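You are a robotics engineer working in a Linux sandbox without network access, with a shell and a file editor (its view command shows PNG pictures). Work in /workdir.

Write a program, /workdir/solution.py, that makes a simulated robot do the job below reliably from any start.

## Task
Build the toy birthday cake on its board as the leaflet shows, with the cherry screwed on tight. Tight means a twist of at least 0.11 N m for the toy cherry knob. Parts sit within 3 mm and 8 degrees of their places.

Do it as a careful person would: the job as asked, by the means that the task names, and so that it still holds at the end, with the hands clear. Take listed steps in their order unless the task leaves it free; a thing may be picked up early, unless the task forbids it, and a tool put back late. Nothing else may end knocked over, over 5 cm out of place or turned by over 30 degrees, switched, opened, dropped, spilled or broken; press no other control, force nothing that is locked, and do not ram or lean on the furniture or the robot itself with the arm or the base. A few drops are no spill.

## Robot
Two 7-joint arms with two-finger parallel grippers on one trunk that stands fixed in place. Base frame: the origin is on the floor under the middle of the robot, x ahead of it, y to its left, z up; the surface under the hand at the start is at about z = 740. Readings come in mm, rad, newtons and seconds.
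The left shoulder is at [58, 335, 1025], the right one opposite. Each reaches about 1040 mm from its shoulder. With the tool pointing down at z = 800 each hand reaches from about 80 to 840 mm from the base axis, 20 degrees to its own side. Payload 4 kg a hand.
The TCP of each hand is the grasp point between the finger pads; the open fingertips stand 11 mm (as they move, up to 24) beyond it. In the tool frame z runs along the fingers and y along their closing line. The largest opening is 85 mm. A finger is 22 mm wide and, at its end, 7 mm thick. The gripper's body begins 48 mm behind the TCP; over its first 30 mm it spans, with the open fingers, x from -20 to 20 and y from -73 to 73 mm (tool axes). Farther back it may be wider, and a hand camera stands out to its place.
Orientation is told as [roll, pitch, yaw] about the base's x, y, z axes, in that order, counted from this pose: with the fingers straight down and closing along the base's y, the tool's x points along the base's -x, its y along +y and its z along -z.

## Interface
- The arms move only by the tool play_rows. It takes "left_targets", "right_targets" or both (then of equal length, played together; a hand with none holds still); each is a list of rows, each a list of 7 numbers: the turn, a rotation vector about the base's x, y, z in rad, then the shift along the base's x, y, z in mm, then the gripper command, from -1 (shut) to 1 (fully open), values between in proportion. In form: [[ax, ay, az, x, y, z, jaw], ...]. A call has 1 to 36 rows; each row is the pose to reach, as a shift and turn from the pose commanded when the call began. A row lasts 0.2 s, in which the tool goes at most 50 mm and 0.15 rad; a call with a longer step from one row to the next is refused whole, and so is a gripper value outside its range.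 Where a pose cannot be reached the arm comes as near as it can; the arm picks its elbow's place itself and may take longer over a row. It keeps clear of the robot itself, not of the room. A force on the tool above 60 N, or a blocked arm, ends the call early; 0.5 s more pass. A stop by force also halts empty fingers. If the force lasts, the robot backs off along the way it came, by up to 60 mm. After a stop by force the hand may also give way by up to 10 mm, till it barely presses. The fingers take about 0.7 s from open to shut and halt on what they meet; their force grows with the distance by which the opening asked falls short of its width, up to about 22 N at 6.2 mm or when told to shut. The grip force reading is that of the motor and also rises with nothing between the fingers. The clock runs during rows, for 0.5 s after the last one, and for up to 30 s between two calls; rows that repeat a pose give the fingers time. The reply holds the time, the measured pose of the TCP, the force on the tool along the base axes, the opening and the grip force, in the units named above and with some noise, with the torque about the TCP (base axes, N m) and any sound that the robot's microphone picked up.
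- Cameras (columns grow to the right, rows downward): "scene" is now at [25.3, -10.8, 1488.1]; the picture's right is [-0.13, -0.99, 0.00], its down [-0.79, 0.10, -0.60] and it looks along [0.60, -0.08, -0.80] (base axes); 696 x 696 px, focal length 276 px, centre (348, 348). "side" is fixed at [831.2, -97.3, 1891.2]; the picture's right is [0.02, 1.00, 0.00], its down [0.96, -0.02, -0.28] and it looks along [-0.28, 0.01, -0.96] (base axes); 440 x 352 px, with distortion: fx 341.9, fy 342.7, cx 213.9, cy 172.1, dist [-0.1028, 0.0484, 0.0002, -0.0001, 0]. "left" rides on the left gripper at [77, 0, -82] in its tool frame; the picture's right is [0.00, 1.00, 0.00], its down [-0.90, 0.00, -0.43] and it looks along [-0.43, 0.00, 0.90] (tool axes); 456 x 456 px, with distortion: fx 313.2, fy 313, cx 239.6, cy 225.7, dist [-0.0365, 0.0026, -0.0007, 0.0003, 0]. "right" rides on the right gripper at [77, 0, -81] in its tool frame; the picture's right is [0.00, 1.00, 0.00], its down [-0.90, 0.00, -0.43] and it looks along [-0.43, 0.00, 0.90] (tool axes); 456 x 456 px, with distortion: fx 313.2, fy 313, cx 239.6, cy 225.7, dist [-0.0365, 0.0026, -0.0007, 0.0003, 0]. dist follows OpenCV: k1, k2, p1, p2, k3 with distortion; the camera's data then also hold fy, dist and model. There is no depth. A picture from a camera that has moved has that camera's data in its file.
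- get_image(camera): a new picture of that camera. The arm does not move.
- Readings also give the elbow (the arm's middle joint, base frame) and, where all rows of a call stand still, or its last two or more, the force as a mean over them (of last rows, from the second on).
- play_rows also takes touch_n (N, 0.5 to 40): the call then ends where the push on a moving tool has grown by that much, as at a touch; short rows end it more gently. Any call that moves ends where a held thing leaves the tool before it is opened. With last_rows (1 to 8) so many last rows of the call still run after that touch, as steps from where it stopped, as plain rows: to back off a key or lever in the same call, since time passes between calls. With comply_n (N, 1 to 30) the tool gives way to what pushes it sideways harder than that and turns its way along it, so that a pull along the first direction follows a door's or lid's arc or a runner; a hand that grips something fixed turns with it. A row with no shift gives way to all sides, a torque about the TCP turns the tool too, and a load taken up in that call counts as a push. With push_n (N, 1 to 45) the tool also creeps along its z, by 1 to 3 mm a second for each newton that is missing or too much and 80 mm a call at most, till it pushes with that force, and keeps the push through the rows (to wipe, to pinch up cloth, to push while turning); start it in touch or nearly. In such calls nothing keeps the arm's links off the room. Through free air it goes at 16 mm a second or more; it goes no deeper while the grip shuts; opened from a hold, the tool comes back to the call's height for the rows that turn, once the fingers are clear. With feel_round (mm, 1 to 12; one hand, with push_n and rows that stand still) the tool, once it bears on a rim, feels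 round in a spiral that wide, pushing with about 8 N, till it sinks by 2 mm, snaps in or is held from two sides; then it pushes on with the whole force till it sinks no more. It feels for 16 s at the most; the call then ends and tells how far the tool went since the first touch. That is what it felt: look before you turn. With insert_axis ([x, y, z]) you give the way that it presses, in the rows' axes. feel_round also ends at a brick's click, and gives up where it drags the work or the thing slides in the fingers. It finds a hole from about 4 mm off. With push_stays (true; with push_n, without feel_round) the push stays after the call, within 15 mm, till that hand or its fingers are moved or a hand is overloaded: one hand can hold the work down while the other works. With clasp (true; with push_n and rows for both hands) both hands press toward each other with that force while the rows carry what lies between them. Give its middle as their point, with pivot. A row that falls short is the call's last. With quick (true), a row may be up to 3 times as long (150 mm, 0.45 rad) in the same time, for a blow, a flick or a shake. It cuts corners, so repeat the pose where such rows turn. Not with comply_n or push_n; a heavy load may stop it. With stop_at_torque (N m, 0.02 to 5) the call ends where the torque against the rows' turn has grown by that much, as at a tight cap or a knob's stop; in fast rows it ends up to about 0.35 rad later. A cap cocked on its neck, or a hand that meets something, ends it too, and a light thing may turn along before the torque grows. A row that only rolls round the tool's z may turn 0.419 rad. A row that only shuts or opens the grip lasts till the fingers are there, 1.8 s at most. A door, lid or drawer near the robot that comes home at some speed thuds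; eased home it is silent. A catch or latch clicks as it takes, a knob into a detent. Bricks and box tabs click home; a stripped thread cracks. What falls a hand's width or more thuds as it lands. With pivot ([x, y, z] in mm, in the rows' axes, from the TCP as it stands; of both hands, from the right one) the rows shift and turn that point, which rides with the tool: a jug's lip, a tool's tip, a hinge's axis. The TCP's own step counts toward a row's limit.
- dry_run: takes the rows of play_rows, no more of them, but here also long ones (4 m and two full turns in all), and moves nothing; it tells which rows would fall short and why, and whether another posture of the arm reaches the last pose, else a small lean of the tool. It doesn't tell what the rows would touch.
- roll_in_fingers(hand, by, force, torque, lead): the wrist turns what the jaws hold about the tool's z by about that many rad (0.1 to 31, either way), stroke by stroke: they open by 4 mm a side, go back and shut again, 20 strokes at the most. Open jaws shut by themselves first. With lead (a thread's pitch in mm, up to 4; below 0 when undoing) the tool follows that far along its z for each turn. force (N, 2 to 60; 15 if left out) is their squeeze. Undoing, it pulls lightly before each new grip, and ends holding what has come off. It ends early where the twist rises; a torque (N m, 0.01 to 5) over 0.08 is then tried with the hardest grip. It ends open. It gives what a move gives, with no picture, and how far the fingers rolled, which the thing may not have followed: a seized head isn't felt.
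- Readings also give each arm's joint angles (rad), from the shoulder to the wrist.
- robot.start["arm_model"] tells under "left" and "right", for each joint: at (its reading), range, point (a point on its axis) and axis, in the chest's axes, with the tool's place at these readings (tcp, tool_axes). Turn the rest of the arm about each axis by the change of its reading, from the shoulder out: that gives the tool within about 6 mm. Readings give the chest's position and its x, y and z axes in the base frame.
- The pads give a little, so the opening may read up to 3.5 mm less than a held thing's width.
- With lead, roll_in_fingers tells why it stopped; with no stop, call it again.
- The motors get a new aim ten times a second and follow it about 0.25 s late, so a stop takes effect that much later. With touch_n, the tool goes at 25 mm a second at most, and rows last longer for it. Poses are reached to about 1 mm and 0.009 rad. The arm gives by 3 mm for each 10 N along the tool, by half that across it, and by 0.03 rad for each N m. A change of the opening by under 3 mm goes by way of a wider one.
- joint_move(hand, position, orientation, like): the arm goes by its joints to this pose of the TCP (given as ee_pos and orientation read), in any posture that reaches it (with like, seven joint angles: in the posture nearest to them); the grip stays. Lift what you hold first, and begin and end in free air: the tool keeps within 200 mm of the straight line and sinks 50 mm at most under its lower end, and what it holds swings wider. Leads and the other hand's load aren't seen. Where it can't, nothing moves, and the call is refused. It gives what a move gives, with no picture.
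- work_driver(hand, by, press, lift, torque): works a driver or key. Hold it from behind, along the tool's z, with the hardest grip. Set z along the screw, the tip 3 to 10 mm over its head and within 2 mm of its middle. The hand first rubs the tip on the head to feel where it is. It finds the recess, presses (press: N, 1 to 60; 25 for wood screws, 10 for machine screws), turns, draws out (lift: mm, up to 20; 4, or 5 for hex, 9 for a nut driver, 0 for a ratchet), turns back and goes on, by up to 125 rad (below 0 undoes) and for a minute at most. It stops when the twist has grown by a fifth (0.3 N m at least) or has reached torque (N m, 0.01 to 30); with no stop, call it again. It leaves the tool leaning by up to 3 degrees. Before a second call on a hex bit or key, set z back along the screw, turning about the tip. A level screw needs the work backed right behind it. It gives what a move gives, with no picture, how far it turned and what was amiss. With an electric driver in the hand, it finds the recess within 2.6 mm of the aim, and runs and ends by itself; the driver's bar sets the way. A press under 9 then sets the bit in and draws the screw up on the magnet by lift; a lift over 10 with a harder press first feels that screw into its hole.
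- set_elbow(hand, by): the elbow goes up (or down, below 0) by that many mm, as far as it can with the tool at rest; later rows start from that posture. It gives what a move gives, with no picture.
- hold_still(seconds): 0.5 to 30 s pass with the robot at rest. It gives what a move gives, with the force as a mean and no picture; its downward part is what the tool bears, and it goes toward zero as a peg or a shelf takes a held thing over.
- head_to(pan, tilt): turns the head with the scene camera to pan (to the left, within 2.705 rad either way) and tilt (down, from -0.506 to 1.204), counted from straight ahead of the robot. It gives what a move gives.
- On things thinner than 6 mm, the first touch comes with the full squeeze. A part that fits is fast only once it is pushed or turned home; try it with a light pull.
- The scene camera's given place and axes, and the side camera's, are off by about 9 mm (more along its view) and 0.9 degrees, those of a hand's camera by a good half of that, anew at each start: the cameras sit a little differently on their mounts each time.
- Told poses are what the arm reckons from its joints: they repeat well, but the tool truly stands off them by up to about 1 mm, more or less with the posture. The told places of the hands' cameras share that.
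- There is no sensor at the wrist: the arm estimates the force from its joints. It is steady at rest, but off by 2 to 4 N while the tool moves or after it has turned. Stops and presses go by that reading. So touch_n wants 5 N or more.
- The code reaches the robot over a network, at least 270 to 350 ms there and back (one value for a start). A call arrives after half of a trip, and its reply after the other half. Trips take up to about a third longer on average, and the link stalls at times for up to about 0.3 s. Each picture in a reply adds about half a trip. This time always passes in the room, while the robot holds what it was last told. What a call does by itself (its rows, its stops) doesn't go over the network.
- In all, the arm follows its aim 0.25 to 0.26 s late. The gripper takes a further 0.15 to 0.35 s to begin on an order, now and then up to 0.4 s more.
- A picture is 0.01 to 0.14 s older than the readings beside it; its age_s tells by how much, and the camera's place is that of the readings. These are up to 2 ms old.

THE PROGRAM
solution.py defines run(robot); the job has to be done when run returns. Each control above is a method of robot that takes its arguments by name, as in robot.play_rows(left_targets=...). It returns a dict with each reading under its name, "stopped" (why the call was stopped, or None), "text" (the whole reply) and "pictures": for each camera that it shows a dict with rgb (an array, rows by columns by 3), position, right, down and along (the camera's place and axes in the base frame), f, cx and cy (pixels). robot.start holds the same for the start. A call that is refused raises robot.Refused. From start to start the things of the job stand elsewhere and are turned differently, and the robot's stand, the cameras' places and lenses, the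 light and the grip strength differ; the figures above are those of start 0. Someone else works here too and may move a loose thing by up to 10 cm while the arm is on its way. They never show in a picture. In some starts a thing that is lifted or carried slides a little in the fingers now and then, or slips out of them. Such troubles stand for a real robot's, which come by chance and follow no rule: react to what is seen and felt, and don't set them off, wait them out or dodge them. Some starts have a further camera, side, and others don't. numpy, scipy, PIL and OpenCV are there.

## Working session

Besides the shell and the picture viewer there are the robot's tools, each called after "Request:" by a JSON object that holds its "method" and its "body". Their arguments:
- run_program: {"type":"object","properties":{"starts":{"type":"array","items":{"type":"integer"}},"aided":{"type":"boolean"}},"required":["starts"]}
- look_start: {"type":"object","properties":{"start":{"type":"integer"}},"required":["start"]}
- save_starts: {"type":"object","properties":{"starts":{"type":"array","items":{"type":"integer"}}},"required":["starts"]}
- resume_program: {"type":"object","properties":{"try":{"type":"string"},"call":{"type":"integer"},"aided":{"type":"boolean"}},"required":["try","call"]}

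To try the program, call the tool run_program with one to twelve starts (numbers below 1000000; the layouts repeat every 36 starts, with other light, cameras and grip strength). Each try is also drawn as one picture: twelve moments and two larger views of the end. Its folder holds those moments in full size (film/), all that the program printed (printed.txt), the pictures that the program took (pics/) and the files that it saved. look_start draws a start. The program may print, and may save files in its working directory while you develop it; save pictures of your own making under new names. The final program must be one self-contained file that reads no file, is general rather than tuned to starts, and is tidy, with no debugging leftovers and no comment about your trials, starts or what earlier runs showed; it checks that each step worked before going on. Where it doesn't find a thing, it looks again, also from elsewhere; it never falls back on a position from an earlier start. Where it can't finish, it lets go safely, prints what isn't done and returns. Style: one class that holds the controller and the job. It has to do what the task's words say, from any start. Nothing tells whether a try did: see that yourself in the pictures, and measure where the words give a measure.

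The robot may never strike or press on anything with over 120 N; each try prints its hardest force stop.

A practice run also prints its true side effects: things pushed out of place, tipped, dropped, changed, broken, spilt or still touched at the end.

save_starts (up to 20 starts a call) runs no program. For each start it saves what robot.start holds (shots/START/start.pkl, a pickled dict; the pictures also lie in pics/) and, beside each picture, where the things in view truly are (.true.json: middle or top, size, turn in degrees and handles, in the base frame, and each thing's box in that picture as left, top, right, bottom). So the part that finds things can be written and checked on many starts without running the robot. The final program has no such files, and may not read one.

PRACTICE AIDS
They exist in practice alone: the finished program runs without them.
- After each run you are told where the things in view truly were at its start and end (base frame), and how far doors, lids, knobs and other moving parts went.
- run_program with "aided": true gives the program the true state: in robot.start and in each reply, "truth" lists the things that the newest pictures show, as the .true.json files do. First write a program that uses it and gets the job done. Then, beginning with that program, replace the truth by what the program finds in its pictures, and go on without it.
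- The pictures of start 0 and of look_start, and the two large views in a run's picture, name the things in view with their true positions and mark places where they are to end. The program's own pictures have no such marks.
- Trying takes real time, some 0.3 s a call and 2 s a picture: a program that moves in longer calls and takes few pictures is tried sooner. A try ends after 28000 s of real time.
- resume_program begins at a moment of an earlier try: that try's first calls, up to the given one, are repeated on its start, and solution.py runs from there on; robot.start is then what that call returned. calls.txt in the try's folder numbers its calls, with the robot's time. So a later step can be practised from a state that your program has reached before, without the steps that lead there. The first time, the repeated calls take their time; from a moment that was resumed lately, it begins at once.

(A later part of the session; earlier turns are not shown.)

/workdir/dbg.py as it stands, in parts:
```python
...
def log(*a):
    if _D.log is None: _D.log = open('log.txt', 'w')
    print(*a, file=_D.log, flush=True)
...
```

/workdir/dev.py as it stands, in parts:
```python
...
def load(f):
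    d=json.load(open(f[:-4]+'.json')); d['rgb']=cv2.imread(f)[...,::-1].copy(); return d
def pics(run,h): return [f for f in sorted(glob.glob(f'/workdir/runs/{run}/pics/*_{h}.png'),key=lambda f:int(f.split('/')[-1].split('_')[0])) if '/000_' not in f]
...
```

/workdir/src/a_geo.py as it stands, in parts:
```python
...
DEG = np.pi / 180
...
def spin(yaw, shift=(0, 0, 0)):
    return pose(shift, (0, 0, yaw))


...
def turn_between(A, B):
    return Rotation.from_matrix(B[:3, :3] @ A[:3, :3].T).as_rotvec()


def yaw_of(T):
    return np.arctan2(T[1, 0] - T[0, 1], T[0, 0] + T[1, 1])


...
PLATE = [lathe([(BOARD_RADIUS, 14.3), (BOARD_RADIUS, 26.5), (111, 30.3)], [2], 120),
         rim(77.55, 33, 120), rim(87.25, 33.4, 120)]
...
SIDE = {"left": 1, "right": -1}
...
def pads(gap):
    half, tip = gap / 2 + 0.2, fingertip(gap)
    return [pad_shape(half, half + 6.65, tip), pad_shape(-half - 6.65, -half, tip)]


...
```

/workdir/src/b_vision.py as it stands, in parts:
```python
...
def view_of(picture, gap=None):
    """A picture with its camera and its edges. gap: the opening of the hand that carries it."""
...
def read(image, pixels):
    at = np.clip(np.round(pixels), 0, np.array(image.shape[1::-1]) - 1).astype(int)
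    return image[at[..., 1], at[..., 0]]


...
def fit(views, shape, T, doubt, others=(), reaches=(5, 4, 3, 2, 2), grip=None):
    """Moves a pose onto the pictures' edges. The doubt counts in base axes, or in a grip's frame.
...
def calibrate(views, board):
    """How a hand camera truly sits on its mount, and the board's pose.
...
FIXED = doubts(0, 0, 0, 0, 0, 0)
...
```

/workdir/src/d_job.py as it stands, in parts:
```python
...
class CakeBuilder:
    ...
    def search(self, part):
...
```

```bash
cd /workdir && sed -n 370,729p src/d_job.py; cat dbg.py; cat dev.py; cat build.sh; cat ev.sh
```

```text
                self.put_aside(stopover)
            elif self.insert(part):
                self.check_seat(part, taking.hand)
        raise RuntimeError(f"a {part.name} could not be made fast in its place")

    def free_spots(self, part):
        """A few spots with room round them where both hands can work."""
        spots = self.bare[(self.bare[:, 0] > 370) & (self.bare[:, 0] < 640)]
        room = cKDTree(self.obstacles(part)[:, :2]).query(spots[:, :2])[0]
        worth, chosen = np.minimum(room, 85) - 0.07 * abs(spots[:, 1]), []
        for spot in spots[np.argsort(-worth)[:400]]:
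            if len(chosen) < 4 and all(norm(spot - other) > 90 for other in chosen):
                chosen.append(np.r_[spot[:2], self.table])
        return chosen

    def plan(self, part):
        """How to take a part, and where to put it for a new grasp if no one grasp will do."""
        kind, obstacles = part.kind, self.obstacles(part)
        takings = grasps(kind, part.pose, self.floor(part), obstacles, False)
        for taking, miss in product(takings, part.misses):
            taking.cost += 5 * (taking.grip is miss.grip and abs(taking.tool[:, 1] @ miss.tool[:, 1]) > 0.8)
        settings = grasps(kind, self.goal(part), self.table, obstacles, True)
        plans = [(*cheapest(takings, settings), None)]
        upright = lean_of(part.pose) < 45 * DEG
        for rest in kind.rests[:1] if upright else kind.rests + [TIPPED] * (kind.shape is CHERRY):
            # A part that stands on its pin falls over easily.
            bother = 12 if kind.entry == PIN and not lean_of(rest) else 6
            if min(plans, key=first)[0] < bother + (1 if upright else 6):
                continue
            yaws = np.arange(0, 6.28 if lean_of(rest) else kind.step or DEG, 40 * DEG)
            for spot, yaw in product(self.free_spots(part), yaws):
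                stopover = spin(yaw, spot) @ rest
                there = grasps(kind, stopover, self.table, obstacles, False)
                cost, taking = cheapest(takings, there)
                onward = min(cheapest(there, settings)[0], 16 * lean_of(rest) or np.inf)
                plans.append((cost + bother + onward, taking, stopover))
        cost, taking, stopover = min(plans, key=first)
        if cost == np.inf:
            raise RuntimeError(f"a {part.name} lies out of reach")
        log("  plan %.1f (direct %.1f)" % (cost, plans[0][0]), taking.key[:2], round(taking.key[2] / DEG), part.pose[:3, 3], "pick %.1f" % taking.cost, "" if stopover is None else ("RELAY", stopover[:3, 3], round(lean_of(stopover) / DEG)))  # dbg
        return taking, stopover

    def floor(self, part):
        """The height of what a loose part lies on."""
        return max(self.table, apply(part.pose, part.kind.cloud)[:, 2].min() - 1)

    def hover(self, hand, T):
        """The lowest pose over T at which the jaws can open wide for a look."""
        obstacles = near(self.obstacles(), T[:3, 3], 250)
        ways = [within_reach(hand, nudged(T, lift * approach_of(T))) for lift in range(50, 160, 15)]
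        return next((P for P in ways if hand_clearance(P, FULL_GAP, obstacles) > 10), ways[-1])

    def take(self, part, taking):
        """Looks at a part afresh, grips it and lifts it. True if it is in the hand."""
        hand, width, planned = taking.hand, taking.grip.width, part.pose
        self.travel(hand, self.hover(hand, taking.tool), FULL_GAP)
        if not self.confirm(part, self.look(hand)):
            return False
        T = part.pose @ inv(planned) @ taking.tool
        T = raised(T, max(self.floor(part) + 1.5 - pad_bottom(T, width), 0))
        above = nudged(T, 50 * approach_of(T))
        self.opening[hand] = width + ROUND_PART
        self.play(hand, [self.aim[hand]] + glide(hand, self.aim[hand], above, 20))
        if self.move(hand, T, 5, touch_n=8) or norm((self.tool(hand) - T)[:3, 3]) < 3.5:
            self.set_jaws(hand, width - SQUEEZE)
            if -(5 if taking.grip.places else 7) < self.gap(hand) - width < 3:
                held = inv(self.tool(hand)) @ part.pose
                held[1, 3] = (inv(T) @ part.pose)[1, 3]
                self.hold, part.felt_amiss = Record(hand=hand, part=part, width=width, pose=held), False
                self.play(hand, glide(hand, self.aim[hand], raised(self.aim[hand], 18), 6)
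                          + glide(hand, raised(self.aim[hand], 18), raised(T, 50), 16))
                return self.still_held()
            self.set_jaws(hand, width + ROUND_PART)
        log("  MISSED")  # dbg
        part.misses.append(taking)
        self.move(hand, above)
        self.lose(part)
        return False

    def still_held(self):
        """False, and the part is given up for lost, once the jaws have closed on nothing."""
        hold = self.hold
        if hold and self.reading["stopped"]:
            self.reading = self.robot.hold_still(seconds=0.5)
        if hold and self.gap(hold.hand) < hold.width - 9:
            hold.part.pose, self.hold = self.tool(hold.hand) @ hold.pose, None
            log("  DROPPED")  # dbg
            self.lose(hold.part)
        return self.hold is not None

    def gauge_hold(self, view):
        """Updates from a view how the part sits in the fingers. False if that is left in doubt."""
        hold = self.hold
        shape, T = hold.part.kind.shape, view.tool @ hold.pose
        grip = view.tool @ pose((0, 0, fingertip(hold.width) - 8))
        grip[:3, 2] = approach_of(grip)
        grip[:3, 0] = np.cross(grip[:3, 1], grip[:3, 2])
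        firm = fit([view], shape, T, doubts(0.8, 0.3, 0.2, 0, 0.3, 1), grip=grip)
        moves, guesses = lattice((6, 0, 16), 0.7), []
        for pitch in np.arange(-30, 31, 5) * DEG:
            turned = nudged(T, turn=pitch * grip[:3, 1], about=grip[:3, 3])
            fits = slide(view, outline(view, shape, turned, held=True), moves @ grip[:3, :3].T)
            fits *= 1 - 0.04 * abs(moves[:, 0]) - 0.2 * abs(pitch)
            guesses.append((fits.max(), nudged(turned, grip[:3, :3] @ moves[fits.argmax()])))
        starts = [firm.pose] + [guess for _, guess in sorted(guesses, key=first)[-3:]]
        slipped = max((fit([view], shape, start, doubts(0.5, 0.3, 3, 0, 3, 1), grip=grip) for start in starts),
                      key=lambda found: found.support)
        found = slipped if slipped.support > firm.support + (0.06 if shape is SLICE else 0.15) else firm
        log("  hold", view.name, *["%.2f %s %.1f" % (f.support, (inv(grip) @ f.pose @ inv(T) @ grip)[:3, 3].round(1), turn_between(T, f.pose) @ grip[:3, 1] / DEG) for f in (firm, slipped)], "SLIPPED" * (found is slipped))  # dbg
        dbg_draw(view, "hold", hold.part, T, (shape, found.pose), (PLATE + PEGS, self.board))  # dbg
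        hold.pose = inv(view.tool) @ found.pose
        if shape is SLICE and found.support > SURE and upside_down([view], hold.part.kind, found.pose):
            log("  NOTE upside down")  # dbg
            hold.pose = hold.pose @ TURNED_OVER
        if shape is CHERRY:
            # One view of a ball does not tell a slide downward from one sideways.
            return norm(middle_of(hold.part.kind, found.pose - T)) < 2.5
        return shape is not SLICE or found.support > 0.45

    # ------------------------------------------------------------ setting a part

    def goal(self, part, board=None):
        """Where a part belongs: its seat, centred on the part that it goes onto."""
        T = (self.board if board is None else board) @ part.seat
        if part.host is not None:
            T[:2, 3] = part.host.pose[:2, 3]
        return T

    def alike(self, goal):
        """The tool poses that bring the held part to a goal, or to a pose that looks the same."""
        step = (self.hold.part.kind.step or 7.5 * DEG) if lean_of(goal) < 45 * DEG else 2 * np.pi
        return [goal @ spin(yaw) @ inv(self.hold.pose) for yaw in np.arange(0, 6.28, step)]

    def nearest(self, goal):
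        return min(self.alike(goal), key=lambda T: norm(turn_between(T, self.aim[self.hold.hand])))

    def setting(self, goal, lift):
        """(cost, tool pose) of the best way to bring the held part to a goal."""
        hold, obstacles = self.hold, near(self.obstacles(), goal[:3, 3], 230)
        roll = posture(hold.hand, self.aim[hold.hand])[6]
        return min(((effort(hold.hand, T, hold.width + LET_GO, lift, obstacles)
                     + 0.15 * abs(posture(hold.hand, T)[6] - roll)
                     + 100 * (hand_bottom(T, hold.width) < self.table + 3), T)
                    for T in self.alike(goal)), key=first)

    def let_go(self):
        hand, part = self.hold.hand, self.hold.part
        part.pose, opening, self.hold = self.tool(hand) @ self.hold.pose, self.hold.width + LET_GO, None
        self.set_jaws(hand, opening)

    def put_aside(self, goal=None):
        """Sets the held part down on the table: at the goal, or else at the best free spot."""
        hand, part = self.hold.hand, self.hold.part
        goals = [goal] if goal is not None else [
            spin(yaw * DEG, spot) @ rest
            for spot in self.free_spots(part) for yaw in range(0, 360, 45) for rest in part.kind.rests]
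        ways = [(*self.setting(goal, 30), lean_of(goal)) for goal in goals]
        _, T, _ = min(ways, key=lambda way: way[0] + 10 * way[2])
        self.travel(hand, raised(T, 30))
        if not self.still_held():
            return
        grasp = self.hold.pose
        self.gauge_hold(self.look(hand))
        T = T @ grasp @ inv(self.hold.pose)
        self.move(hand, raised(T, 20))
        if not self.move(hand, T, 4, touch_n=6):
            self.move(hand, raised(self.aim[hand], -min(2.5, self.aim[hand][2, 3] - T[2, 3])), 2, touching=True)
        if self.still_held():
            self.let_go()
            if lean_of(part.pose) < 45 * DEG:
                part.pose = spin(yaw_of(part.pose), (*part.pose[:2, 3], self.table))
            self.move(hand, nudged(self.aim[hand], 50 * approach_of(T)))

    def line_up(self, part):
        """Brings the held part over its place and looks. The tool pose that seats it, or None."""
        hand, lift = self.hold.hand, part.kind.entry + 18
        for attempt in range(4):
            cost, T = self.setting(self.goal(part), lift)
            log("  setting %.1f" % cost)  # dbg
            if cost > 45:
                break
            self.travel(hand, raised(T, lift))
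            if not self.still_held():
                return None
            view = self.look(hand)
            if not self.gauge_hold(view):
                break
            board = self.board_in(view)
            if board is None and attempt == 0:
                self.refind_board()
                if not self.still_held():
                    return None
                continue
            if part.host is not None:
                self.refit(part.host, view)
            T = self.nearest(self.goal(part, board))
            if apart(T, view.tool) < 6 and norm(turn_between(T, view.tool)) < 6 * DEG:
                return T
        self.put_aside()
        return None

    def refit(self, part, view):
        """Updates the pose of a part in the cake, within the play that it has there."""
        found = fit([view], part.kind.shape, part.pose, doubts(0.4, 0.4, 0, 0, 0, 1.5),
                    self.known(part), (4, 3, 2, 2))
        log("  host sup %.2f seen %.2f" % (found.support, found.seen), (found.pose - self.board @ part.seat)[:3, 3])  # dbg
        if found.support > 0.35 and apart(found.pose, self.board @ part.seat) < 2.5:
            part.pose = found.pose

    def insert(self, part):
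        """Lowers the held part into its place. True once it is let go there."""
        for _ in range(3 if part.kind.entry == PIN else 2):
            T = self.line_up(part)
            if T is not None and self.feel_in(raised(T, THREAD) if part.kind.shape is CHERRY else T):
                self.let_go()
                return True
            if self.still_held():
                self.refind_board()
            if not self.still_held():
                return False
        self.put_aside()
        if part.pose is not None:
            self.lose(part)
        return False

    def lower(self, hand, T, step, harder=(0, np.inf)):
        """Goes down toward T till the tool touches, and gives the height left.

        If that lies within the range harder, it first tries once more with more force.
        """
        for force in (7, 12):
            arrived = self.move(hand, T, step, touch_n=force, touching=True)
            left = self.tool(hand)[2, 3] - T[2, 3]
            if arrived or not harder[0] < left < harder[1] or (self.hold and not self.still_held()):
                break
        return left

    def feel_in(self, T):
        """Lowers the tool to T. Where the held part snags, tries round the spot where it got deepest."""
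        hand, entry = self.hold.hand, self.hold.part.kind.entry
        # A part on a pin tips in the fingers when it is pressed on the mouth of its hole.
        pinned = entry == PIN
        axes = np.array([unit(np.cross(T[:3, 1], UP)), T[:3, 1]])
        centre, deepest, left, tried = np.array([0.5 * pinned, 0]), np.inf, entry, []
        while len(tried) < (7 if pinned else 11):
            offsets = [at for at in centre + FEELING if all(norm(at - other) > 0.6 for other in tried)]
            if not offsets:
                break
            tried.append(offsets[0])
            goal = nudged(T, offsets[0] @ axes)
            start = raised(goal, 4 + (left if norm(offsets[0] - centre) < 2 else max(left, entry)))
            free = raised(self.aim[hand], max(start[2, 3] - self.aim[hand][2, 3], 0))
            self.play(hand, glide(hand, self.aim[hand], free, 8) + glide(hand, free, start, 8))
            left = 1 + self.lower(hand, raised(goal, 1), 2 if pinned else 3, (0, 8 if pinned else np.inf))
            log("  left %.1f" % left, "SNAG" * int(left >= 4), offsets[0])  # dbg
            if not self.still_held():
                return False
            if left < (7 if pinned else 4):
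                self.move(hand, raised(goal, max(left - 3.5, -1)), 2, touching=True)
                return True
            if left < deepest - (2.5 if pinned else 0.8):
                centre, deepest = offsets[0], left
        self.move(hand, raised(self.aim[hand], max(entry + 12 - left, 5)), 8)
        return False

    def at_home(self, part):
        off, loose = inv(self.goal(part)) @ part.pose, THREAD * (part.kind.shape is CHERRY)
        return (norm(off[:2, 3]) < 3 and -3 < off[2, 3] < 3 + loose and lean_of(off) < 6 * DEG
                and abs(wrap(yaw_of(off), part.kind.step or DEG)) < 7 * DEG)

    def home_sighting(self, views, part):
        """How well the views show a part in its place; the cherry may be anywhere on its thread."""
        heights = np.linspace(0, THREAD, 4) if part.kind.shape is CHERRY else [0]
        return max((sighting(views, part.kind, raised(self.goal(part), z), doubts(0.7, 0.7, 0.1, 0, 0, 2),
                             self.known(part)) for z in heights), key=lambda found: found.support)

    def check_seat(self, part, hand):
        """Looks at a part that was let go, and gives it up for lost unless it plainly sits in its place."""
        self.move(hand, self.hover(hand, self.aim[hand]))
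        self.set_jaws(hand, FULL_GAP)
        view, goal = self.look(hand), self.goal(part)
        home = self.home_sighting([view], part)
        free = max((sighting([view], part.kind, raised(goal, z), doubts(2, 2, 4, 4, 4, 4), self.known(part))
                    for z in (0, 6, 12)), key=lambda found: found.support)
        log("  seated", view.name, *["sup %.2f bel %.2f seen %.2f %s lean %.1f |" % (f.support, f.likeness, f.seen, (f.pose - goal)[:3, 3].round(1), lean_of(f.pose) / DEG) for f in (home, free)])  # dbg
        dbg_draw(view, "seated", part, goal, (part.kind.shape, home.pose))  # dbg
        part.pose = home.pose
        least = 0.4 if part.kind.shape is BERRY else max(SURE, 0.62 * free.support)
        if home.likeness < least or not self.at_home(part):
            self.lose(part)

    # ------------------------------------------------------------ making a part fast

    def make_fast(self, part):
        """The last touch to a part that was seen in its place. False if it does not feel right."""
        if part.kind.shape is CHERRY:
            return self.screw(part)
        return part.kind.shape is not BERRY or self.press(part)

    def press(self, berry):
        """Presses a berry home with the shut fingers, and feels by its height that it has not fallen."""
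        tip = apply(self.goal(berry), berry.kind.height * UP)
        obstacles, ways = near(self.obstacles(berry), tip, 230), []
        for hand, yaw, tilt in product(SIDE, np.arange(0, 360, 15) * DEG, (0, -15 * DEG)):
            T = tool_pose(tip, yaw, tilt) @ pose(-fingertip(0) * UP)
            roll = posture(hand, T)[6] - posture(hand, self.aim[hand])[6]
            ways.append((effort(hand, T, 0, 30, obstacles) + 0.15 * abs(roll) + (hand != self.working), hand, T))
        _, hand, T = min(ways, key=first)
        self.travel(hand, raised(T, 20), 0)
        height = self.lower(hand, raised(T, -4), 2, (6, np.inf)) - 4
        log("  pressed %.1f" % height, "NOTE" * int(abs(height) > 1.5))  # dbg
        self.move(hand, raised(T, 20))
        berry.felt_amiss = not -2.5 < height < 2
        return not berry.felt_amiss

    def screw(self, cherry):
        """Rolls the cherry down the stud. True once it is down and has stopped a hard twist three times."""
        width, goal = cherry.kind.grips[0].width, self.goal(cherry)
        over = {hand: tool_pose(apply(goal, (4.5 + fingertip(width)) * UP), bearing(hand, goal[:3, 3]) + np.pi)
                for hand in SIDE}
        hand = min(SIDE, key=lambda hand: strain(hand, over[hand]) + (hand != self.working))
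        self.travel(hand, raised(over[hand], 45), width + ROUND_PART)
        turns, stops = 0.0, 0
        for _ in range(20):
            if not self.move(hand, over[hand], 10):
                return False
            if stops == 3:
                return self.ease_back(cherry, hand, turns)
            self.reading = self.robot.roll_in_fingers(hand=hand, by=2 * np.pi, lead=PITCH,
                                                      torque=TIGHT * (2.5 if turns < 8 else 1.6))
            rolled, why = self.reading["fingers rolled"], str(self.reading["stopped"])
            turns += rolled / (2 * np.pi)
            stops = (stops * (rolled < 0.5) + 1) * ("twist" in why)
            self.aim[hand] = self.tool(hand)
            log("  rolled", self.reading["clock"], rolled, self.reading["strokes"], why, (self.aim[hand] - over[hand])[:3, 3])  # dbg
            wrist = self.reading[hand + "_joint angles"][6]
            if abs(wrist) > 1.5:
                self.play(hand, [nudged(self.aim[hand], turn=SIDE[hand] * wrist / 2 * UP)])
            if "nothing" in why:
                break
        self.set_jaws(hand, width + ROUND_PART)
        return False

    def ease_back(self, cherry, hand, turns):
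        """Turns cherry and core back from the end of the core's play. True if the cherry is fully down."""
        width, goal = cherry.kind.grips[0].width, self.goal(cherry)
        self.set_jaws(hand, width - SQUEEZE)
        self.move(hand, nudged(self.aim[hand], turn=4.5 * DEG * UP), touching=True)
        self.set_jaws(hand, width + ROUND_PART)
        view = self.look(hand)
        found = max((fit([view], CHERRY, raised(goal, z), doubts(0.4, 0.4, 3, 0, 0, 0), grip=goal)
                     for z in (0, 3, THREAD)), key=lambda found: found.support)
        log("  cherry", view.name, "sup %.2f" % found.support, (found.pose - goal)[:3, 3])  # dbg
        dbg_draw(view, "cherry", cherry, goal, (CHERRY, found.pose))  # dbg
        cherry.pose = goal
        return min(found.pose[2, 3] - goal[2, 3], THREAD + 2 - PITCH * turns) < 3


def run(robot):
    CakeBuilder(robot).run()


import pickle as _pickle, time as _time
np.set_printoptions(suppress=True, precision=1, linewidth=200)
_D = Record(log=None, n=0, states=0, t=_time.time())
def log(*a):
    if _D.log is None: _D.log = open('log.txt', 'w')
    print(*a, file=_D.log, flush=True)
def dbg_move(s, hand, n, options):
    r = s.reading; aim, tool = s.aim[hand], s.tool(hand)
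    extra = [x for x in r['text'].split('\n') if not x.startswith(('left_', 'right_', 'clock', 'chest', 'head', 'left joints', 'right joints', 'stops so far'))]
    log('      .', r['clock'], hand[0], n, aim[:3, 3], 'e', (tool - aim)[:3, 3], 'F', np.array(r[hand + '_ft_force']), 'Tz', r[hand + '_ft_torque'][2], 'gap', r[hand + '_finger_gap'], 'f', r[hand + '_finger_force'], *options.values(), *['>> ' + x[:100] for x in extra])
def dbg_view(s, hand):
    p = s.robot.get_image(camera=hand)["pictures"][hand]
    v = view_of(p, s.gap(hand)); _D.n += 1; v.name = 'p%d' % _D.n
    log('      pic', v.name, hand, s.gap(hand))
    return v
def dbg_draw(v, tag, part, guess, *items):
    _D.fits = getattr(_D, 'fits', []) + [(int(v.name[1:]), tag, part.name, guess, items[0][1], _D.states - 1)]
    _pickle.dump(_D.fits, open('fits.pkl', 'wb'))
    im = cv2.resize((255 * (np.clip(v.tone ** 2 - 10, 0, 255) / 255) ** .7).astype('u1')[..., ::-1], None, fx=2, fy=2, interpolation=cv2.INTER_CUBIC)
    for sh, T in items:
        for p in outline(v, sh, T, held=True).pixels: cv2.circle(im, tuple(int(x) for x in (p + .5) * 2), 2, (0, 255, 0), -1)
    cv2.imwrite(v.name + '.jpg', im)
def dbg_state(s):
    _D.states += 1
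    log('      state', _D.states, 'wall %d cpu %d' % (_time.time() - _D.t, _time.process_time()))
    idx = lambda p: [i for i, q in enumerate(s.parts) if q is p][0]
    d = {k: v for k, v in vars(s).items() if k not in ('robot', 'reading', 'parts', 'hold')}
    d['parts'] = [(p.pose, p.placed) for p in s.parts]; d['clock'] = s.reading['clock']
    _D.all = getattr(_D, 'all', []) + [_pickle.loads(_pickle.dumps(d))]
    for o in _D.all[1:]: o['clutter'], o['bare'] = _D.all[0]['clutter'], _D.all[0]['bare']
    _pickle.dump(_D.all, open('states.pkl', 'wb'))

def _resume(s):
    import os, json
    if s.reading['clock'] < 1: return False
    run, *undo = open('/workdir/resume.txt').read().split()
    d = min(_pickle.load(open(f'/workdir/runs/{run}/states.pkl', 'rb')), key=lambda d: abs(d['clock'] - s.reading['clock']))
    for p, (T, placed) in zip(s.parts, d.pop('parts')): p.pose, p.placed = T, placed
    for k in undo: s.parts[int(k)].placed = False
    d.pop('clock'); vars(s).update(d); s.aim = {h: s.tool(h) for h in SIDE}; dbg_state(s)
    return True
_survey = CakeBuilder.survey
CakeBuilder.survey = lambda s: _resume(s) or _survey(s)

import os as _os, json as _json
_line_up = CakeBuilder.line_up
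def _dropping(s, part):
    if not hasattr(_D, 'drops'):
        _D.rng = np.random.default_rng(int(abs(s.fix['left'][:3, 3]).sum() * 1e4) + int(_time.time()))
        cfg = _json.load(open('/workdir/drops.json')) if _os.path.exists('/workdir/drops.json') else {'p': [0] * 19, 'r': [0, 1]}
        _D.cfg = cfg; _D.drops = {i for i in range(19) if _D.rng.random() < cfg['p'][i]}
    i = [k for k, q in enumerate(s.parts) if q is part][0]
    if i in _D.drops:
        _D.drops.discard(i); hand = s.hold.hand; lift = part.kind.entry + 18
        T = raised(s.setting(s.goal(part), lift)[1], lift); path = s.route(hand, T); r = _D.rng.uniform(*_D.cfg['r'])
        path = [P for P in path if apart(P, T) > r] or path[:1]
        s.play(hand, glide(hand, s.aim[hand], path[0], 25) + path)
        if s.still_held():
            w = s.hold.width; s.set_jaws(hand, w + 4); s.set_jaws(hand, w - 13)
            log('  NOTE emulated drop at %d mm' % apart(path[-1], T), (s.tool(hand) @ s.hold.pose)[:3, 3])
        if not s.still_held(): return None
    return _line_up(s, part)
CakeBuilder.line_up = _dropping
def dbg_guard():
    _D.rev = (_D.states, getattr(_D, 'rev', (0, 0))[1] * (getattr(_D, 'rev', (0, 0))[0] == _D.states) + 1)
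    if _D.rev[1] > 4: raise RuntimeError('debug guard')
import glob,json,sys,time,pickle
for f in sorted(glob.glob('/workdir/src/*.py')): exec(compile(open(f).read(),f,'exec'))
np.set_printoptions(suppress=True,precision=2,linewidth=200)
def load(f):
    d=json.load(open(f[:-4]+'.json')); d['rgb']=cv2.imread(f)[...,::-1].copy(); return d
def pics(run,h): return [f for f in sorted(glob.glob(f'/workdir/runs/{run}/pics/*_{h}.png'),key=lambda f:int(f.split('/')[-1].split('_')[0])) if '/000_' not in f]
BOARDS={13:(686,8),22:(622,-80),5:(614,-56),15:(646,60),34:(622,148),3:(594,60)}
def draw(v,items,sc=2,gamma=.7):
    im=cv2.resize((255*(np.clip(v.tone**2-10,0,255)/255)**gamma).astype('u1')[...,::-1],None,fx=sc,fy=sc,interpolation=cv2.INTER_CUBIC)
    for sh,T,*o in items:
        for p in outline(v,sh,T,held=True).pixels: cv2.circle(im,tuple(int(x) for x in (p+.5)*sc),0 if sc<1.5 else 1,o[0] if o else (0,255,0),-1)
    return im
def sheet(ims,cols,f='/workdir/v/a.png'):
    ims=list(ims)
    while len(ims)%cols: ims.append(ims[0]*0)
    cv2.imwrite(f,np.vstack([np.hstack(ims[i:i+cols]) for i in range(0,len(ims),cols)]))
def survey(s,h):
    c=pickle.load(open('/workdir/v/cal.pkl','rb'))[s,h]
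    vs=[mount(view_of(load(f),85.2),c.fix) for f in pics(f'005_start{s}',h)]; t=table_tint(vs,c.board)
    return [paint(v,t) for v in vs],c.board
PAL=dict(blue=(255,80,0),red=(0,0,255),pink=(200,130,255),yellow=(0,200,255),white=(255,255,255),brown=(20,50,110),table=(60,120,60))
def cmap(v):
    im=np.zeros((*v.hand.shape,3),'u1')
    for k,m in v.colours.items(): im[m]=PAL[k]
    return im
def truth(s):
    out=[]
    for t in json.load(open(f'/workdir/shots/{s%36}/pics/000_scene.true.json'))['things']:
        n=[k for k in KINDS if all(w in t['name'] for w in k.split())][0]; c=np.array(t['centre'],float)
        if 'slice' in n: c[:2]+=2.5*np.array([np.cos(t['yaw']*DEG),np.sin(t['yaw']*DEG)])
        out.append((n,c,t['yaw']))
    return out
def crop(v,p,items,half=45,size=240,cm=False):
    c=project(v,p); sc=size/(2*half*scale_at(v,p)); M=np.array([[sc,0,size/2-sc*c[0]],[0,sc,size/2-sc*c[1]]])
    src=cmap(v) if cm else (255*(np.clip(v.tone**2-10,0,255)/255)**.7).astype('u1')[...,::-1]
    im=cv2.warpAffine(np.ascontiguousarray(src),M,(size,size),flags=cv2.INTER_NEAREST if cm else cv2.INTER_CUBIC)
    for sh,T,*o in items:
        for q in outline(v,sh,T,held=True).pixels: cv2.circle(im,tuple(int(x+.5) for x in M@[*q,1]),1,o[0] if o else (0,255,0),-1)
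    return im
NAMES=['chocolate slice']*3+['pink slice']*3+['core','sponge disc','jam disc','cream disc','sponge disc','icing disc','cherry']+['berry']*3+['candle']*3
def judge(s,names,res):
    tr=truth(s); out=[]
    for n,r in zip(names,res):
        if r is None: out.append(n[:4]+':NONE'); continue
        m=middle_of(r.kind,r.pose); d,nm=min((norm(c[:2]-m[:2]),nm) for nm,c,y in tr)
        out.append('%s %.2f/%d%s:%s'%(n[:3],r.belief,len(r.views),'L%d'%(lean_of(r.pose)/DEG) if lean_of(r.pose)>.8 else 'z%d'%round(r.pose[2,3]-740) if n=='candle' else '',('%.0f'%d if nm==n else 'WRONG'+nm[:4]) if d<15 else '(%d,%d)'%tuple(m[:2])))
    return ' | '.join(out)
import re
def runviews(run):
    """name -> loader"""
    d=f'/workdir/runs/{run}'; st=pickle.load(open(d+'/states.pkl','rb'))
    fs=[f for f in sorted(glob.glob(d+'/pics/*.png'),key=lambda f:int(f.split('/')[-1].split('_')[0])) if '/000_' not in f and 'scene' not in f]
    ps=re.findall(r'pic (p\d+) (\w+) ([\d.]+)',open(d+'/log.txt').read()); fs=fs[-len(ps):]
    def get(n):
        name,h,gap=ps[n-1]; assert h in fs[n-1],(fs[n-1],h)
        v=paint(mount(view_of(load(fs[n-1]),float(gap)),st[0]['fix'][h]),st[0]['tint'][h]); v.name=name; return v
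    return get,st
def builder(run,k=-1):
    st=pickle.load(open(f'/workdir/runs/{run}/states.pkl','rb'))
    s=CakeBuilder.__new__(CakeBuilder); s.parts=leaflet(); s.hold=None
    d=dict(st[k])
    for p,(T,pl) in zip(s.parts,d.pop('parts')): p.pose,p.placed=T,pl
    vars(s).update(d); return s
#!/bin/bash
cd /workdir
if [ "$1" = final ]; then cat src/*.py | grep -v '# dbg$' > solution.py; else cat src/*.py dbg.py > solution.py; fi
python3 -c "import solution" && wc -l solution.py
#!/bin/bash
# notable events of runs
for d in runs/$1*; do echo "## $d $(tail -1 $d/printed.txt | cut -c1-60)"; awk '/^=====/{p=$2" "$NF; next} /SNAG|SLIPPED|LOST|MISSED|RELAY|heard|astray False|NONE|out of reach|NOTE|force stop/{ if(p){print " "p; p=""}; l=$0; sub(/^ +\. /,"  ",l); sub(/ e \[.*f [0-9.]+/,"",l); print substr(l,1,150)}' $d/log.txt | awk '/SNAG/{s=s" "$2; next} {if(s){print "  SNAG"s; s=""}; print} END{if(s)print "  SNAG"s}'; done
```

```bash
cd /workdir && ls runs | tr '\n' ' '; echo; cat tcal.py; grep -H calibrated runs/02[13]*/log.txt | cut -c1-170; free -m
```

```text
003_start0 004_start0 005_start13 005_start15 005_start22 005_start3 005_start34 005_start5 006_start0 007_start0 008_start0 009_start0 009_start5 010_start0 010_start5 011_start0 011_start1 011_start13 011_start2 011_start22 011_start3 012_start1 013_start1 013_start22 013_start3 013_start4 013_start5 013_start6 014_start22 015_start6 016_start6 017_start6 018_start6 019_start6 020_start6 021_start10 021_start11 021_start12 021_start14 021_start16 021_start7 021_start8 021_start9 022_start16 023_start17 023_start18 023_start19 023_start20 023_start21 023_start23 023_start24 023_start25 023_start26 023_start27 023_start28 023_start29 
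from dev import *
rng=np.random.default_rng(0); out={}; ims=[]
for s,b in BOARDS.items():
    for h in SIDE:
        t=time.time(); vs=[view_of(load(f),85.2) for f in pics(f'005_start{s}',h)[3:]]; t1=time.time()
        c=calibrate(vs,spin(30*DEG,(*b,740))); 
        print(s,h,c.board[:3,3],round(yaw_of(c.board)/DEG,2),c.fix[:3,3],turn_between(np.eye(4),c.fix)/DEG,round(c.support,2),round(time.time()-t1,1))
        out.setdefault((s,h),c)
        if s in(15,22) : ims.append(draw(vs[2],[(PLATE+PEGS,c.board),(pads(85.2),vs[2].tool)],1.4))
pickle.dump(out,open('v/cal.pkl','wb')); sheet(ims[:2],2)
runs/021_start10/log.txt:calibrated left 0.7515218103516224 [620.1 -49.5 740. ] 30.527865807988825 [-3.6  4.9 10.2]
runs/021_start10/log.txt:calibrated right 0.7376396976286839 [619.5 -49.9 740.2] 30.260466226363807 [ 1.9 -4.3  3.1]
runs/021_start11/log.txt:calibrated left 0.7353065793733082 [619.4 -51.2 740.7] 30.063334906000957 [-0.3 -2.2 -7.7]
runs/021_start11/log.txt:calibrated right 0.7447460240200379 [619.9 -49.8 740. ] 30.125471315304086 [-1.8 -1.3  1.1]
runs/021_start12/log.txt:calibrated left 0.7317599594513438 [621.1 -50.2 740. ] 30.201968654704878 [ 2.5  0.7 -8.9]
runs/021_start12/log.txt:calibrated right 0.7716387688092018 [619.9 -49.9 739.9] 29.87062265986457 [-1.9  3.6  5.8]
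runs/021_start14/log.txt:calibrated left 0.6952769420729736 [619.9 -50.1 740.1] 30.267629248292813 [1.8 1.1 8.9]
runs/021_start14/log.txt:calibrated right 0.78970836410657 [620.8 -51.1 739.9] 29.73334348169638 [ 5.4 -4.1  7.5]
runs/021_start16/log.txt:calibrated left 0.7539163147296943 [620.  -50.2 740.3] 30.195451880818506 [ 4.6 -8.7  4. ]
runs/021_start16/log.txt:calibrated right 0.7627861541118434 [619.8 -50.3 739.7] 29.926705839441457 [-4.5 -0.  17. ]
runs/021_start7/log.txt:calibrated left 0.7867768520290903 [619.5 -98.4 739.6] 30.293948262128275 [2.  3.4 2.3]
runs/021_start7/log.txt:calibrated right 0.6710417435294022 [620.6 -99.3 739.8] 30.261337957349976 [ 1.4  2.1 -6.5]
runs/021_start8/log.txt:calibrated left 0.7111100518083939 [619.7  50.2 740.1] 30.214117750819707 [-1.   2.3  2.2]
runs/021_start8/log.txt:calibrated right 0.779683991282444 [619.8  50.1 740. ] 29.7539690684491 [-3.1 -6.2  9.7]
runs/021_start9/log.txt:calibrated left 0.7364678059055737 [ 619.4 -100.6  740. ] 30.199153038413417 [-3.9  2.5 -8.6]
runs/021_start9/log.txt:calibrated right 0.672506052544878 [ 620.2 -100.1  740.1] 29.80145199633469 [-4.9 -3.3  0. ]
runs/023_start17/log.txt:calibrated left 0.7115713583950017 [619.9 -49.8 740.6] 30.014558797671782 [ -2.9  -4.8 -11.3]
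runs/023_start17/log.txt:calibrated right 0.7686584940828818 [620.6 -50.4 740.9] 29.893506575687038 [-2.5 -0.3 -0.1]
runs/023_start18/log.txt:calibrated left 0.6303131525218486 [ 620.5 -101.7  739.7] 31.712118530281558 [ -1.    1.6 -16. ]
runs/023_start18/log.txt:calibrated right 0.6852218268162308 [ 620.  -100.8  740.2] 30.136590989298764 [-3.2  6.1  2.7]
runs/023_start19/log.txt:calibrated left 0.7337364020503725 [619.2 -50.3 740.3] 30.1327991795814 [-0.3 -0.6 16.6]
runs/023_start19/log.txt:calibrated right 0.7325754406264094 [619.8 -49.7 739.7] 30.00173070240323 [ 4.7 -1.7 11.5]
runs/023_start20/log.txt:calibrated left 0.6646742995990917 [669.6   0.4 740.1] 30.116043604772244 [-2.2 -1.5  1.1]
runs/023_start21/log.txt:calibrated left 0.8046411480549563 [619.7 -49.2 739.7] 30.161455018463332 [ 9.2 -2.5  2.3]
runs/023_start21/log.txt:calibrated right 0.7338404537114477 [619.6 -49.4 739.9] 29.95643577961544 [ 6.6 -0.4  6.2]
runs/023_start23/log.txt:calibrated left 0.6464002322820479 [669.8 -49.7 739.6] 30.04373101565219 [ 3.7 -2.7 -0.6]
runs/023_start23/log.txt:calibrated right 0.6907796592800354 [669.4 -49.8 739.7] 30.12562441873002 [-4.7  1.   2.5]
runs/023_start24/log.txt:calibrated left 0.717772183592651 [620.6 -49.7 739.9] 30.24987719252092 [ 4.9 -4.7 -2.5]
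runs/023_start24/log.txt:calibrated right 0.7783452285022855 [619.8 -49.9 740.1] 29.866910421129823 [ 1.4 -2.5 11.7]
runs/023_start25/log.txt:calibrated left 0.7291658307596447 [620.  -49.6 740.4] 30.353964893191634 [ 3.5  4.9 -1. ]
runs/023_start25/log.txt:calibrated right 0.700138123393008 [620.  -49.  740.1] 30.10550767968541 [ 6.9 -1.6  6.4]
runs/023_start26/log.txt:calibrated left 0.7342664767863333 [670.1 -50.  740.9] 30.482610488182374 [ 1.2 -0.8  0.1]
runs/023_start26/log.txt:calibrated right 0.7447154952764047 [670.  -49.9 739.9] 30.234686008077183 [2.5 5.7 1.8]
runs/023_start27/log.txt:calibrated left 0.5650604827593383 [ 619.8 -100.5  738.8] 30.178997631378305 [ 2.9 -2.9  3.9]
runs/023_start27/log.txt:calibrated right 0.781153821216011 [ 618.9 -101.2  740.3] 29.670022732969002 [ 2.6 -2.5  1.5]
runs/023_start28/log.txt:calibrated left 0.7557510762881268 [618.6 149.6 739.6] 30.233464775360698 [-4.4 -2.3 -0.6]
runs/023_start29/log.txt:calibrated left 0.7384358758245863 [ 620.8 -148.5  740. ] 30.128982152845094 [ 5.6 -5.3 -1.6]
               total        used        free      shared  buff/cache   available
Mem:            3984         344        3412          13         454        3640
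Swap:              0           0           0
```

```bash
cd /workdir && cat > tcal2.py <<'EOF'
from dev import *
import resource
runs=sys.argv[1:] or [d.split('/')[-1] for d in sorted(glob.glob('runs/02[13]*')+glob.glob('runs/013*')+glob.glob('runs/011*'))]
for run in runs:
    lg=open(f'runs/{run}/log.txt').read()
    m=re.search(r'calibrated left \S+ \[([^\]]*)\]',lg)
    if not m: continue
    b=np.array(m.group(1).split(),float); b=np.round(b/10)*10
    for h in SIDE:
        fs=pics(run,h)[:3]
        if len(fs)<3: continue
        vs=[view_of(load(f),85.2) for f in fs]; vs=[vs[1],vs[0],vs[2]]; t=time.time()
        c=calibrate(vs,spin(20*DEG,b+(12,-15,0)))
        sup=[[fit([v],[p],v.tool,FIXED,reaches=(2,),grip=v.tool).support for v in vs] for p in pads(85.2)]
        bs=[fit([v],PLATE,c.board,FIXED,reaches=(2,)).support for v in vs]
        print(run,h[0],(c.board[:3,3]-b).round(1),'yaw %.2f'%(yaw_of(c.board)/DEG%60),'fix',c.fix[:3,3].round(1),(turn_between(np.eye(4),c.fix)/DEG).round(2),'b',np.round(bs,2),'pads',np.mean(sup,1).round(2),'%.1fs'%(time.time()-t),resource.getrusage(0).ru_maxrss//1024,flush=True)
EOF
OMP_NUM_THREADS=1 timeout 570 python3 tcal2.py > v/cal_a.txt; cat v/cal_a.txt | cut -c1-170
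```

```text
011_start0 l [-0.7  0.4  0.3] yaw 30.38 fix [ 1.2 -3.6 -8.9] [-0.35  0.1  -0.37] b [0.85 0.81 0.73] pads [0.79 0.79] 2.2s 507
011_start0 r [-0.8 -0.6 -0.1] yaw 29.89 fix [ 3.2 -0.6  6.8] [0.59 0.45 0.48] b [0.86 0.79 0.79] pads [0.78 0.79] 2.2s 553
011_start1 l [-0.8 -0.4  0.2] yaw 29.93 fix [ 7.2 -4.1  1.6] [-0.08 -0.05  0.49] b [0.89 0.81 0.75] pads [0.78 0.81] 2.2s 553
011_start1 r [ 0.3 -1.  -0.2] yaw 30.02 fix [-1.9  5.5  0.7] [-0.64 -0.22 -0.25] b [0.7  0.71 0.69] pads [0.76 0.75] 2.3s 566
011_start13 l [ 0.1 -0.   0.1] yaw 30.02 fix [ 9.8 -1.9  6. ] [-0.23  0.01 -0.03] b [0.82 0.76 0.69] pads [0.81 0.81] 2.2s 566
011_start13 r [-0.  -0.2 -1.4] yaw 31.12 fix [-3.5  3.8  0.1] [-0.45  1.1  -0.89] b [0.82 0.67 0.71] pads [0.68 0.79] 2.3s 566
011_start2 l [-0.6 -0.4  0.6] yaw 30.18 fix [ 7.6 -0.3 -4.2] [-0.01  0.34  0.07] b [0.65 0.76 0.65] pads [0.79 0.77] 2.1s 566
011_start2 r [-0.7 -0.6 -0.5] yaw 30.08 fix [-2.  -2.2 -7.5] [-0.48 -0.29 -0.4 ] b [0.81 0.76 0.76] pads [0.77 0.74] 2.1s 566
011_start22 l [-0.5 -0.6  0. ] yaw 30.05 fix [0.2 2.8 5.6] [-0.02 -0.1   0.26] b [0.8  0.76 0.68] pads [0.81 0.76] 2.1s 566
011_start22 r [-0.  -1.   0.2] yaw 30.39 fix [ 2.6  6.  -7.3] [-0.39  0.39 -0.31] b [0.6  0.65 0.68] pads [0.8  0.74] 2.1s 566
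011_start3 l [-1.7  0.1 -1.1] yaw 30.16 fix [0.6 4.1 1.2] [ 0.66  0.62 -0.46] b [0.77 0.81 0.69] pads [0.78 0.78] 2.2s 566
011_start3 r [-0.5 -0.6  0.2] yaw 29.53 fix [ 0.2 -1.6 -4.1] [-0.1  -0.67  0.48] b [0.66 0.68 0.71] pads [0.8  0.79] 2.5s 566
013_start1 l [-0.6 -0.4  0.1] yaw 30.20 fix [ 7.  -4.1  1.6] [-0.05  0.03  0.39] b [0.89 0.82 0.77] pads [0.78 0.8 ] 2.3s 566
013_start1 r [ 0.4 -0.8 -0.4] yaw 30.05 fix [-1.8  5.5  0.8] [-0.65 -0.26 -0.24] b [0.71 0.71 0.69] pads [0.78 0.75] 2.4s 566
013_start22 l [-0.6 -0.5 -0. ] yaw 30.00 fix [0.2 2.8 5.6] [-0.04 -0.09  0.23] b [0.81 0.76 0.68] pads [0.8  0.75] 2.2s 566
013_start22 r [-0.1 -0.9  0.4] yaw 30.42 fix [ 2.8  6.  -7.4] [-0.38  0.34 -0.22] b [0.61 0.66 0.69] pads [0.8  0.74] 2.4s 566
013_start3 l [-1.6  0.1 -1. ] yaw 29.96 fix [0.6 4.  1.2] [ 0.61  0.62 -0.45] b [0.76 0.81 0.71] pads [0.78 0.78] 2.4s 566
013_start3 r [-0.4 -0.5  0.1] yaw 29.48 fix [ 0.1 -1.6 -4. ] [-0.11 -0.63  0.43] b [0.67 0.69 0.71] pads [0.8  0.79] 2.4s 566
013_start4 l [-0.8 -0.4  0.7] yaw 30.25 fix [-0.9 -3.1 -0.7] [ 0.02 -0.28  0.51] b [0.83 0.79 0.73] pads [0.81 0.81] 2.3s 566
013_start4 r [-0.1 -0.8 -1.4] yaw 30.16 fix [ 3.4  5.9 -1.2] [ 0.37  0.2  -0.08] b [0.68 0.74 0.71] pads [0.81 0.81] 2.4s 566
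013_start5 l [0.4 0.3 0.2] yaw 30.31 fix [ 0.5 -0.4 -4. ] [0.34 0.12 0.01] b [0.77 0.83 0.73] pads [0.78 0.76] 2.7s 566
013_start5 r [-0.5  0.7  0.1] yaw 30.24 fix [ 5.6 -5.6 -0.2] [ 0.25 -0.   -0.5 ] b [0.82 0.76 0.74] pads [0.78 0.76] 2.5s 566
013_start6 l [-0.1 -0.3 -0. ] yaw 30.20 fix [-0.5  0.7 -5.7] [ 0.16  0.21 -0.57] b [0.83 0.79 0.76] pads [0.77 0.77] 2.6s 566
013_start6 r [-0.7 -0.1 -0.5] yaw 30.09 fix [-0.3 -0.9 -1.2] [-0.09  0.52 -0.43] b [0.82 0.75 0.79] pads [0.79 0.77] 2.4s 566
021_start10 l [ 0.1  0.4 -0. ] yaw 30.52 fix [-3.6  5.  10.3] [ 0.01  0.14 -0.03] b [0.86 0.82 0.75] pads [0.84 0.78] 2.6s 566
021_start10 r [-0.5  0.2  0.1] yaw 30.26 fix [ 1.9 -4.2  3.1] [-0.08 -0.37 -0.34] b [0.81 0.78 0.74] pads [0.82 0.8 ] 2.6s 566
021_start11 l [-0.6 -1.2  0.7] yaw 30.06 fix [-0.3 -2.2 -7.7] [-0.22  0.32  0.39] b [0.81 0.81 0.73] pads [0.8  0.79] 2.6s 566
021_start11 r [-0.1  0.2 -0. ] yaw 30.13 fix [-1.8 -1.3  1.1] [-0.41  0.54 -0.21] b [0.83 0.8  0.74] pads [0.78 0.79] 2.6s 566
021_start12 l [ 1.  -0.1  0.1] yaw 30.19 fix [ 2.5  0.6 -9.2] [-0.85  0.24 -0.03] b [0.83 0.83 0.74] pads [0.83 0.77] 2.5s 566
021_start12 r [-0.2  0.1  0.1] yaw 29.86 fix [-1.9  3.6  5.6] [-0.92  0.54 -0.79] b [0.82 0.77 0.77] pads [0.8  0.82] 2.5s 566
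021_start14 l [-0.1 -0.1  0.3] yaw 30.25 fix [1.9 1.1 8.7] [ 0.35 -0.15 -0.13] b [0.79 0.8  0.71] pads [0.8  0.81] 2.5s 566
021_start14 r [ 0.7 -1.1  0.1] yaw 29.71 fix [ 5.5 -4.2  7.3] [-0.52  0.59 -0.35] b [0.85 0.79 0.8 ] pads [0.8  0.81] 2.6s 566
021_start16 l [-0.  -0.2  0.3] yaw 30.20 fix [ 4.6 -8.7  4. ] [-0.41  0.09 -0.2 ] b [0.87 0.81 0.75] pads [0.8  0.81] 2.6s 566
021_start16 r [-0.2 -0.3 -0.3] yaw 29.92 fix [-4.5 -0.  17. ] [ 0.25  0.43 -0.29] b [0.83 0.78 0.76] pads [0.91 0.8 ] 2.6s 566
021_start7 l [-0.6  1.5  0.1] yaw 30.64 fix [1.3 3.6 1.7] [-0.69  0.32 -0.13] b [0.87 0.82 0.78] pads [0.8  0.72] 2.6s 566
021_start7 r [ 0.6  0.6 -0.1] yaw 30.27 fix [ 1.4  2.1 -6.6] [-0.24 -0.29 -0.05] b [0.73 0.73 0.67] pads [0.8  0.77] 2.6s 566
021_start8 l [-0.3  0.2  0.1] yaw 30.21 fix [-1.   2.3  2.2] [-0.51 -0.31  0.31] b [0.77 0.79 0.71] pads [0.81 0.76] 2.7s 566
021_start8 r [-0.2  0.1 -0. ] yaw 29.76 fix [-3.2 -6.2  9.7] [-0.22  0.64  0.05] b [0.79 0.79 0.78] pads [0.83 0.78] 2.7s 566
021_start9 l [-0.6 -0.6 -0. ] yaw 30.20 fix [-3.9  2.6 -8.5] [-0.25 -0.32  0.14] b [0.76 0.84 0.73] pads [0.78 0.78] 2.7s 566
021_start9 r [ 0.2 -0.1  0.1] yaw 29.81 fix [-4.9 -3.2  0.1] [-0.17  0.08 -0.02] b [0.71 0.74 0.67] pads [0.78 0.79] 2.7s 566
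023_start17 l [-0.1  0.2  0.5] yaw 30.02 fix [ -2.9  -4.7 -11.2] [ 0.05  0.21 -0.25] b [0.72 0.79 0.71] pads [0.77 0.78] 2.6s 566
023_start17 r [ 0.6 -0.4  0.8] yaw 29.89 fix [-2.5 -0.2  0. ] [-0.55 -0.21 -0.34] b [0.8  0.77 0.78] pads [0.78 0.77] 2.6s 566
023_start18 l [ 0.5 -1.7 -0.3] yaw 31.66 fix [ -0.9   1.6 -16.1] [ 0.06  0.98 -0.65] b [0.72 0.7  0.63] pads [0.58 0.39] 2.6s 566
023_start18 r [-0.  -0.8  0.2] yaw 30.14 fix [-3.2  6.1  2.7] [ 0.32  0.45 -0.06] b [0.7  0.73 0.69] pads [0.76 0.75] 2.4s 566
023_start19 l [-0.7 -0.3  0.3] yaw 30.13 fix [-0.3 -0.6 16.7] [-0.04  0.23  0.08] b [0.86 0.81 0.73] pads [0.85 0.79] 2.4s 566
023_start19 r [-0.2  0.3 -0.4] yaw 30.03 fix [ 4.7 -1.7 11.6] [ 0.4   0.13 -0.03] b [0.78 0.73 0.74] pads [0.78 0.76] 2.8s 566
023_start20 l [-0.4  0.4  0.2] yaw 30.11 fix [-2.2 -1.5  1. ] [-0.03  0.3  -0.06] b [0.67 0.78 0.67] pads [0.76 0.75] 2.6s 566
023_start20 r [-0.4 -0.5 -0.3] yaw 29.93 fix [ 3.8 -1.5  0. ] [-0.37  0.19  0.18] b [0.82 0.78 0.76] pads [0.79 0.8 ] 2.5s 566
023_start21 l [-0.3  0.8 -0.3] yaw 30.15 fix [ 9.2 -2.4  2.3] [ 0.54  0.28 -0.18] b [0.88 0.83 0.8 ] pads [0.79 0.8 ] 2.6s 566
023_start21 r [-0.4  0.6 -0.1] yaw 29.96 fix [ 6.7 -0.4  6.2] [-0.18 -0.28  0.21] b [0.79 0.77 0.74] pads [0.79 0.79] 2.6s 566
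023_start23 l [-0.2  0.3 -0.3] yaw 30.03 fix [ 3.7 -2.7 -0.7] [-0.02  0.04  0.03] b [0.65 0.75 0.66] pads [0.77 0.8 ] 2.6s 566
023_start23 r [-0.6  0.2 -0.2] yaw 30.13 fix [-4.7  1.   2.4] [ 0.08 -0.17  0.12] b [0.75 0.72 0.69] pads [0.76 0.76] 2.6s 566
023_start24 l [0.6 0.3 0. ] yaw 30.24 fix [ 4.9 -4.7 -2.6] [-0.39 -0.19  0.21] b [0.76 0.81 0.72] pads [0.76 0.78] 2.6s 566
023_start24 r [-0.2  0.1  0.2] yaw 29.85 fix [ 1.4 -2.5 11.6] [-0.4   0.41 -0.36] b [0.85 0.79 0.78] pads [0.8  0.83] 2.8s 566
023_start25 l [-0.   0.4  0.5] yaw 30.35 fix [ 3.5  4.9 -1.1] [0.09 0.03 0.19] b [0.78 0.79 0.73] pads [0.79 0.77] 2.7s 566
023_start25 r [0.  1.  0.2] yaw 30.10 fix [ 6.9 -1.7  6.3] [ 0.9   0.64 -0.57] b [0.73 0.72 0.7 ] pads [0.8  0.79] 2.7s 566
023_start26 l [0.1 0.  1. ] yaw 30.49 fix [ 1.2 -0.8 -0. ] [-0.21  0.23 -0.02] b [0.87 0.79 0.74] pads [0.8 0.8] 2.8s 566
023_start26 r [ 0.   0.1 -0. ] yaw 30.24 fix [2.5 5.7 1.7] [-0.17  0.4  -0.49] b [0.88 0.76 0.74] pads [0.79 0.77] 2.9s 566
023_start27 l [-0.2 -0.4 -0.4] yaw 29.44 fix [ 4.3 -2.3  2.9] [-0.52 -0.9   0.25] b [0.62 0.76 0.6 ] pads [0.78 0.54] 2.6s 566
023_start27 r [-1.1 -1.2  0.4] yaw 29.65 fix [ 2.7 -2.6  1.4] [-0.01  0.03  0.34] b [0.86 0.78 0.79] pads [0.79 0.8 ] 2.7s 566
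023_start28 l [-1.3 -0.4 -0.5] yaw 30.23 fix [-4.4 -2.3 -0.5] [-0.23  0.15 -0.35] b [0.88 0.76 0.75] pads [0.78 0.8 ] 2.5s 566
023_start28 r [-0.2  1.2 -0.4] yaw 29.99 fix [-1.7 -3.1  1.4] [-0.34  0.09 -0.17] b [0.8  0.73 0.73] pads [0.78 0.78] 2.3s 566
023_start29 l [ 0.8  1.5 -0.1] yaw 30.16 fix [ 5.6 -5.3 -1.5] [-0.93  0.35 -0.3 ] b [0.8  0.81 0.74] pads [0.77 0.78] 2.3s 566
023_start29 r [0.3 0.4 0.7] yaw 29.88 fix [-3.9 -1.4  6.5] [-0.27 -0.1   0.12] b [0.67 0.72 0.65] pads [0.75 0.78] 2.3s 566
```

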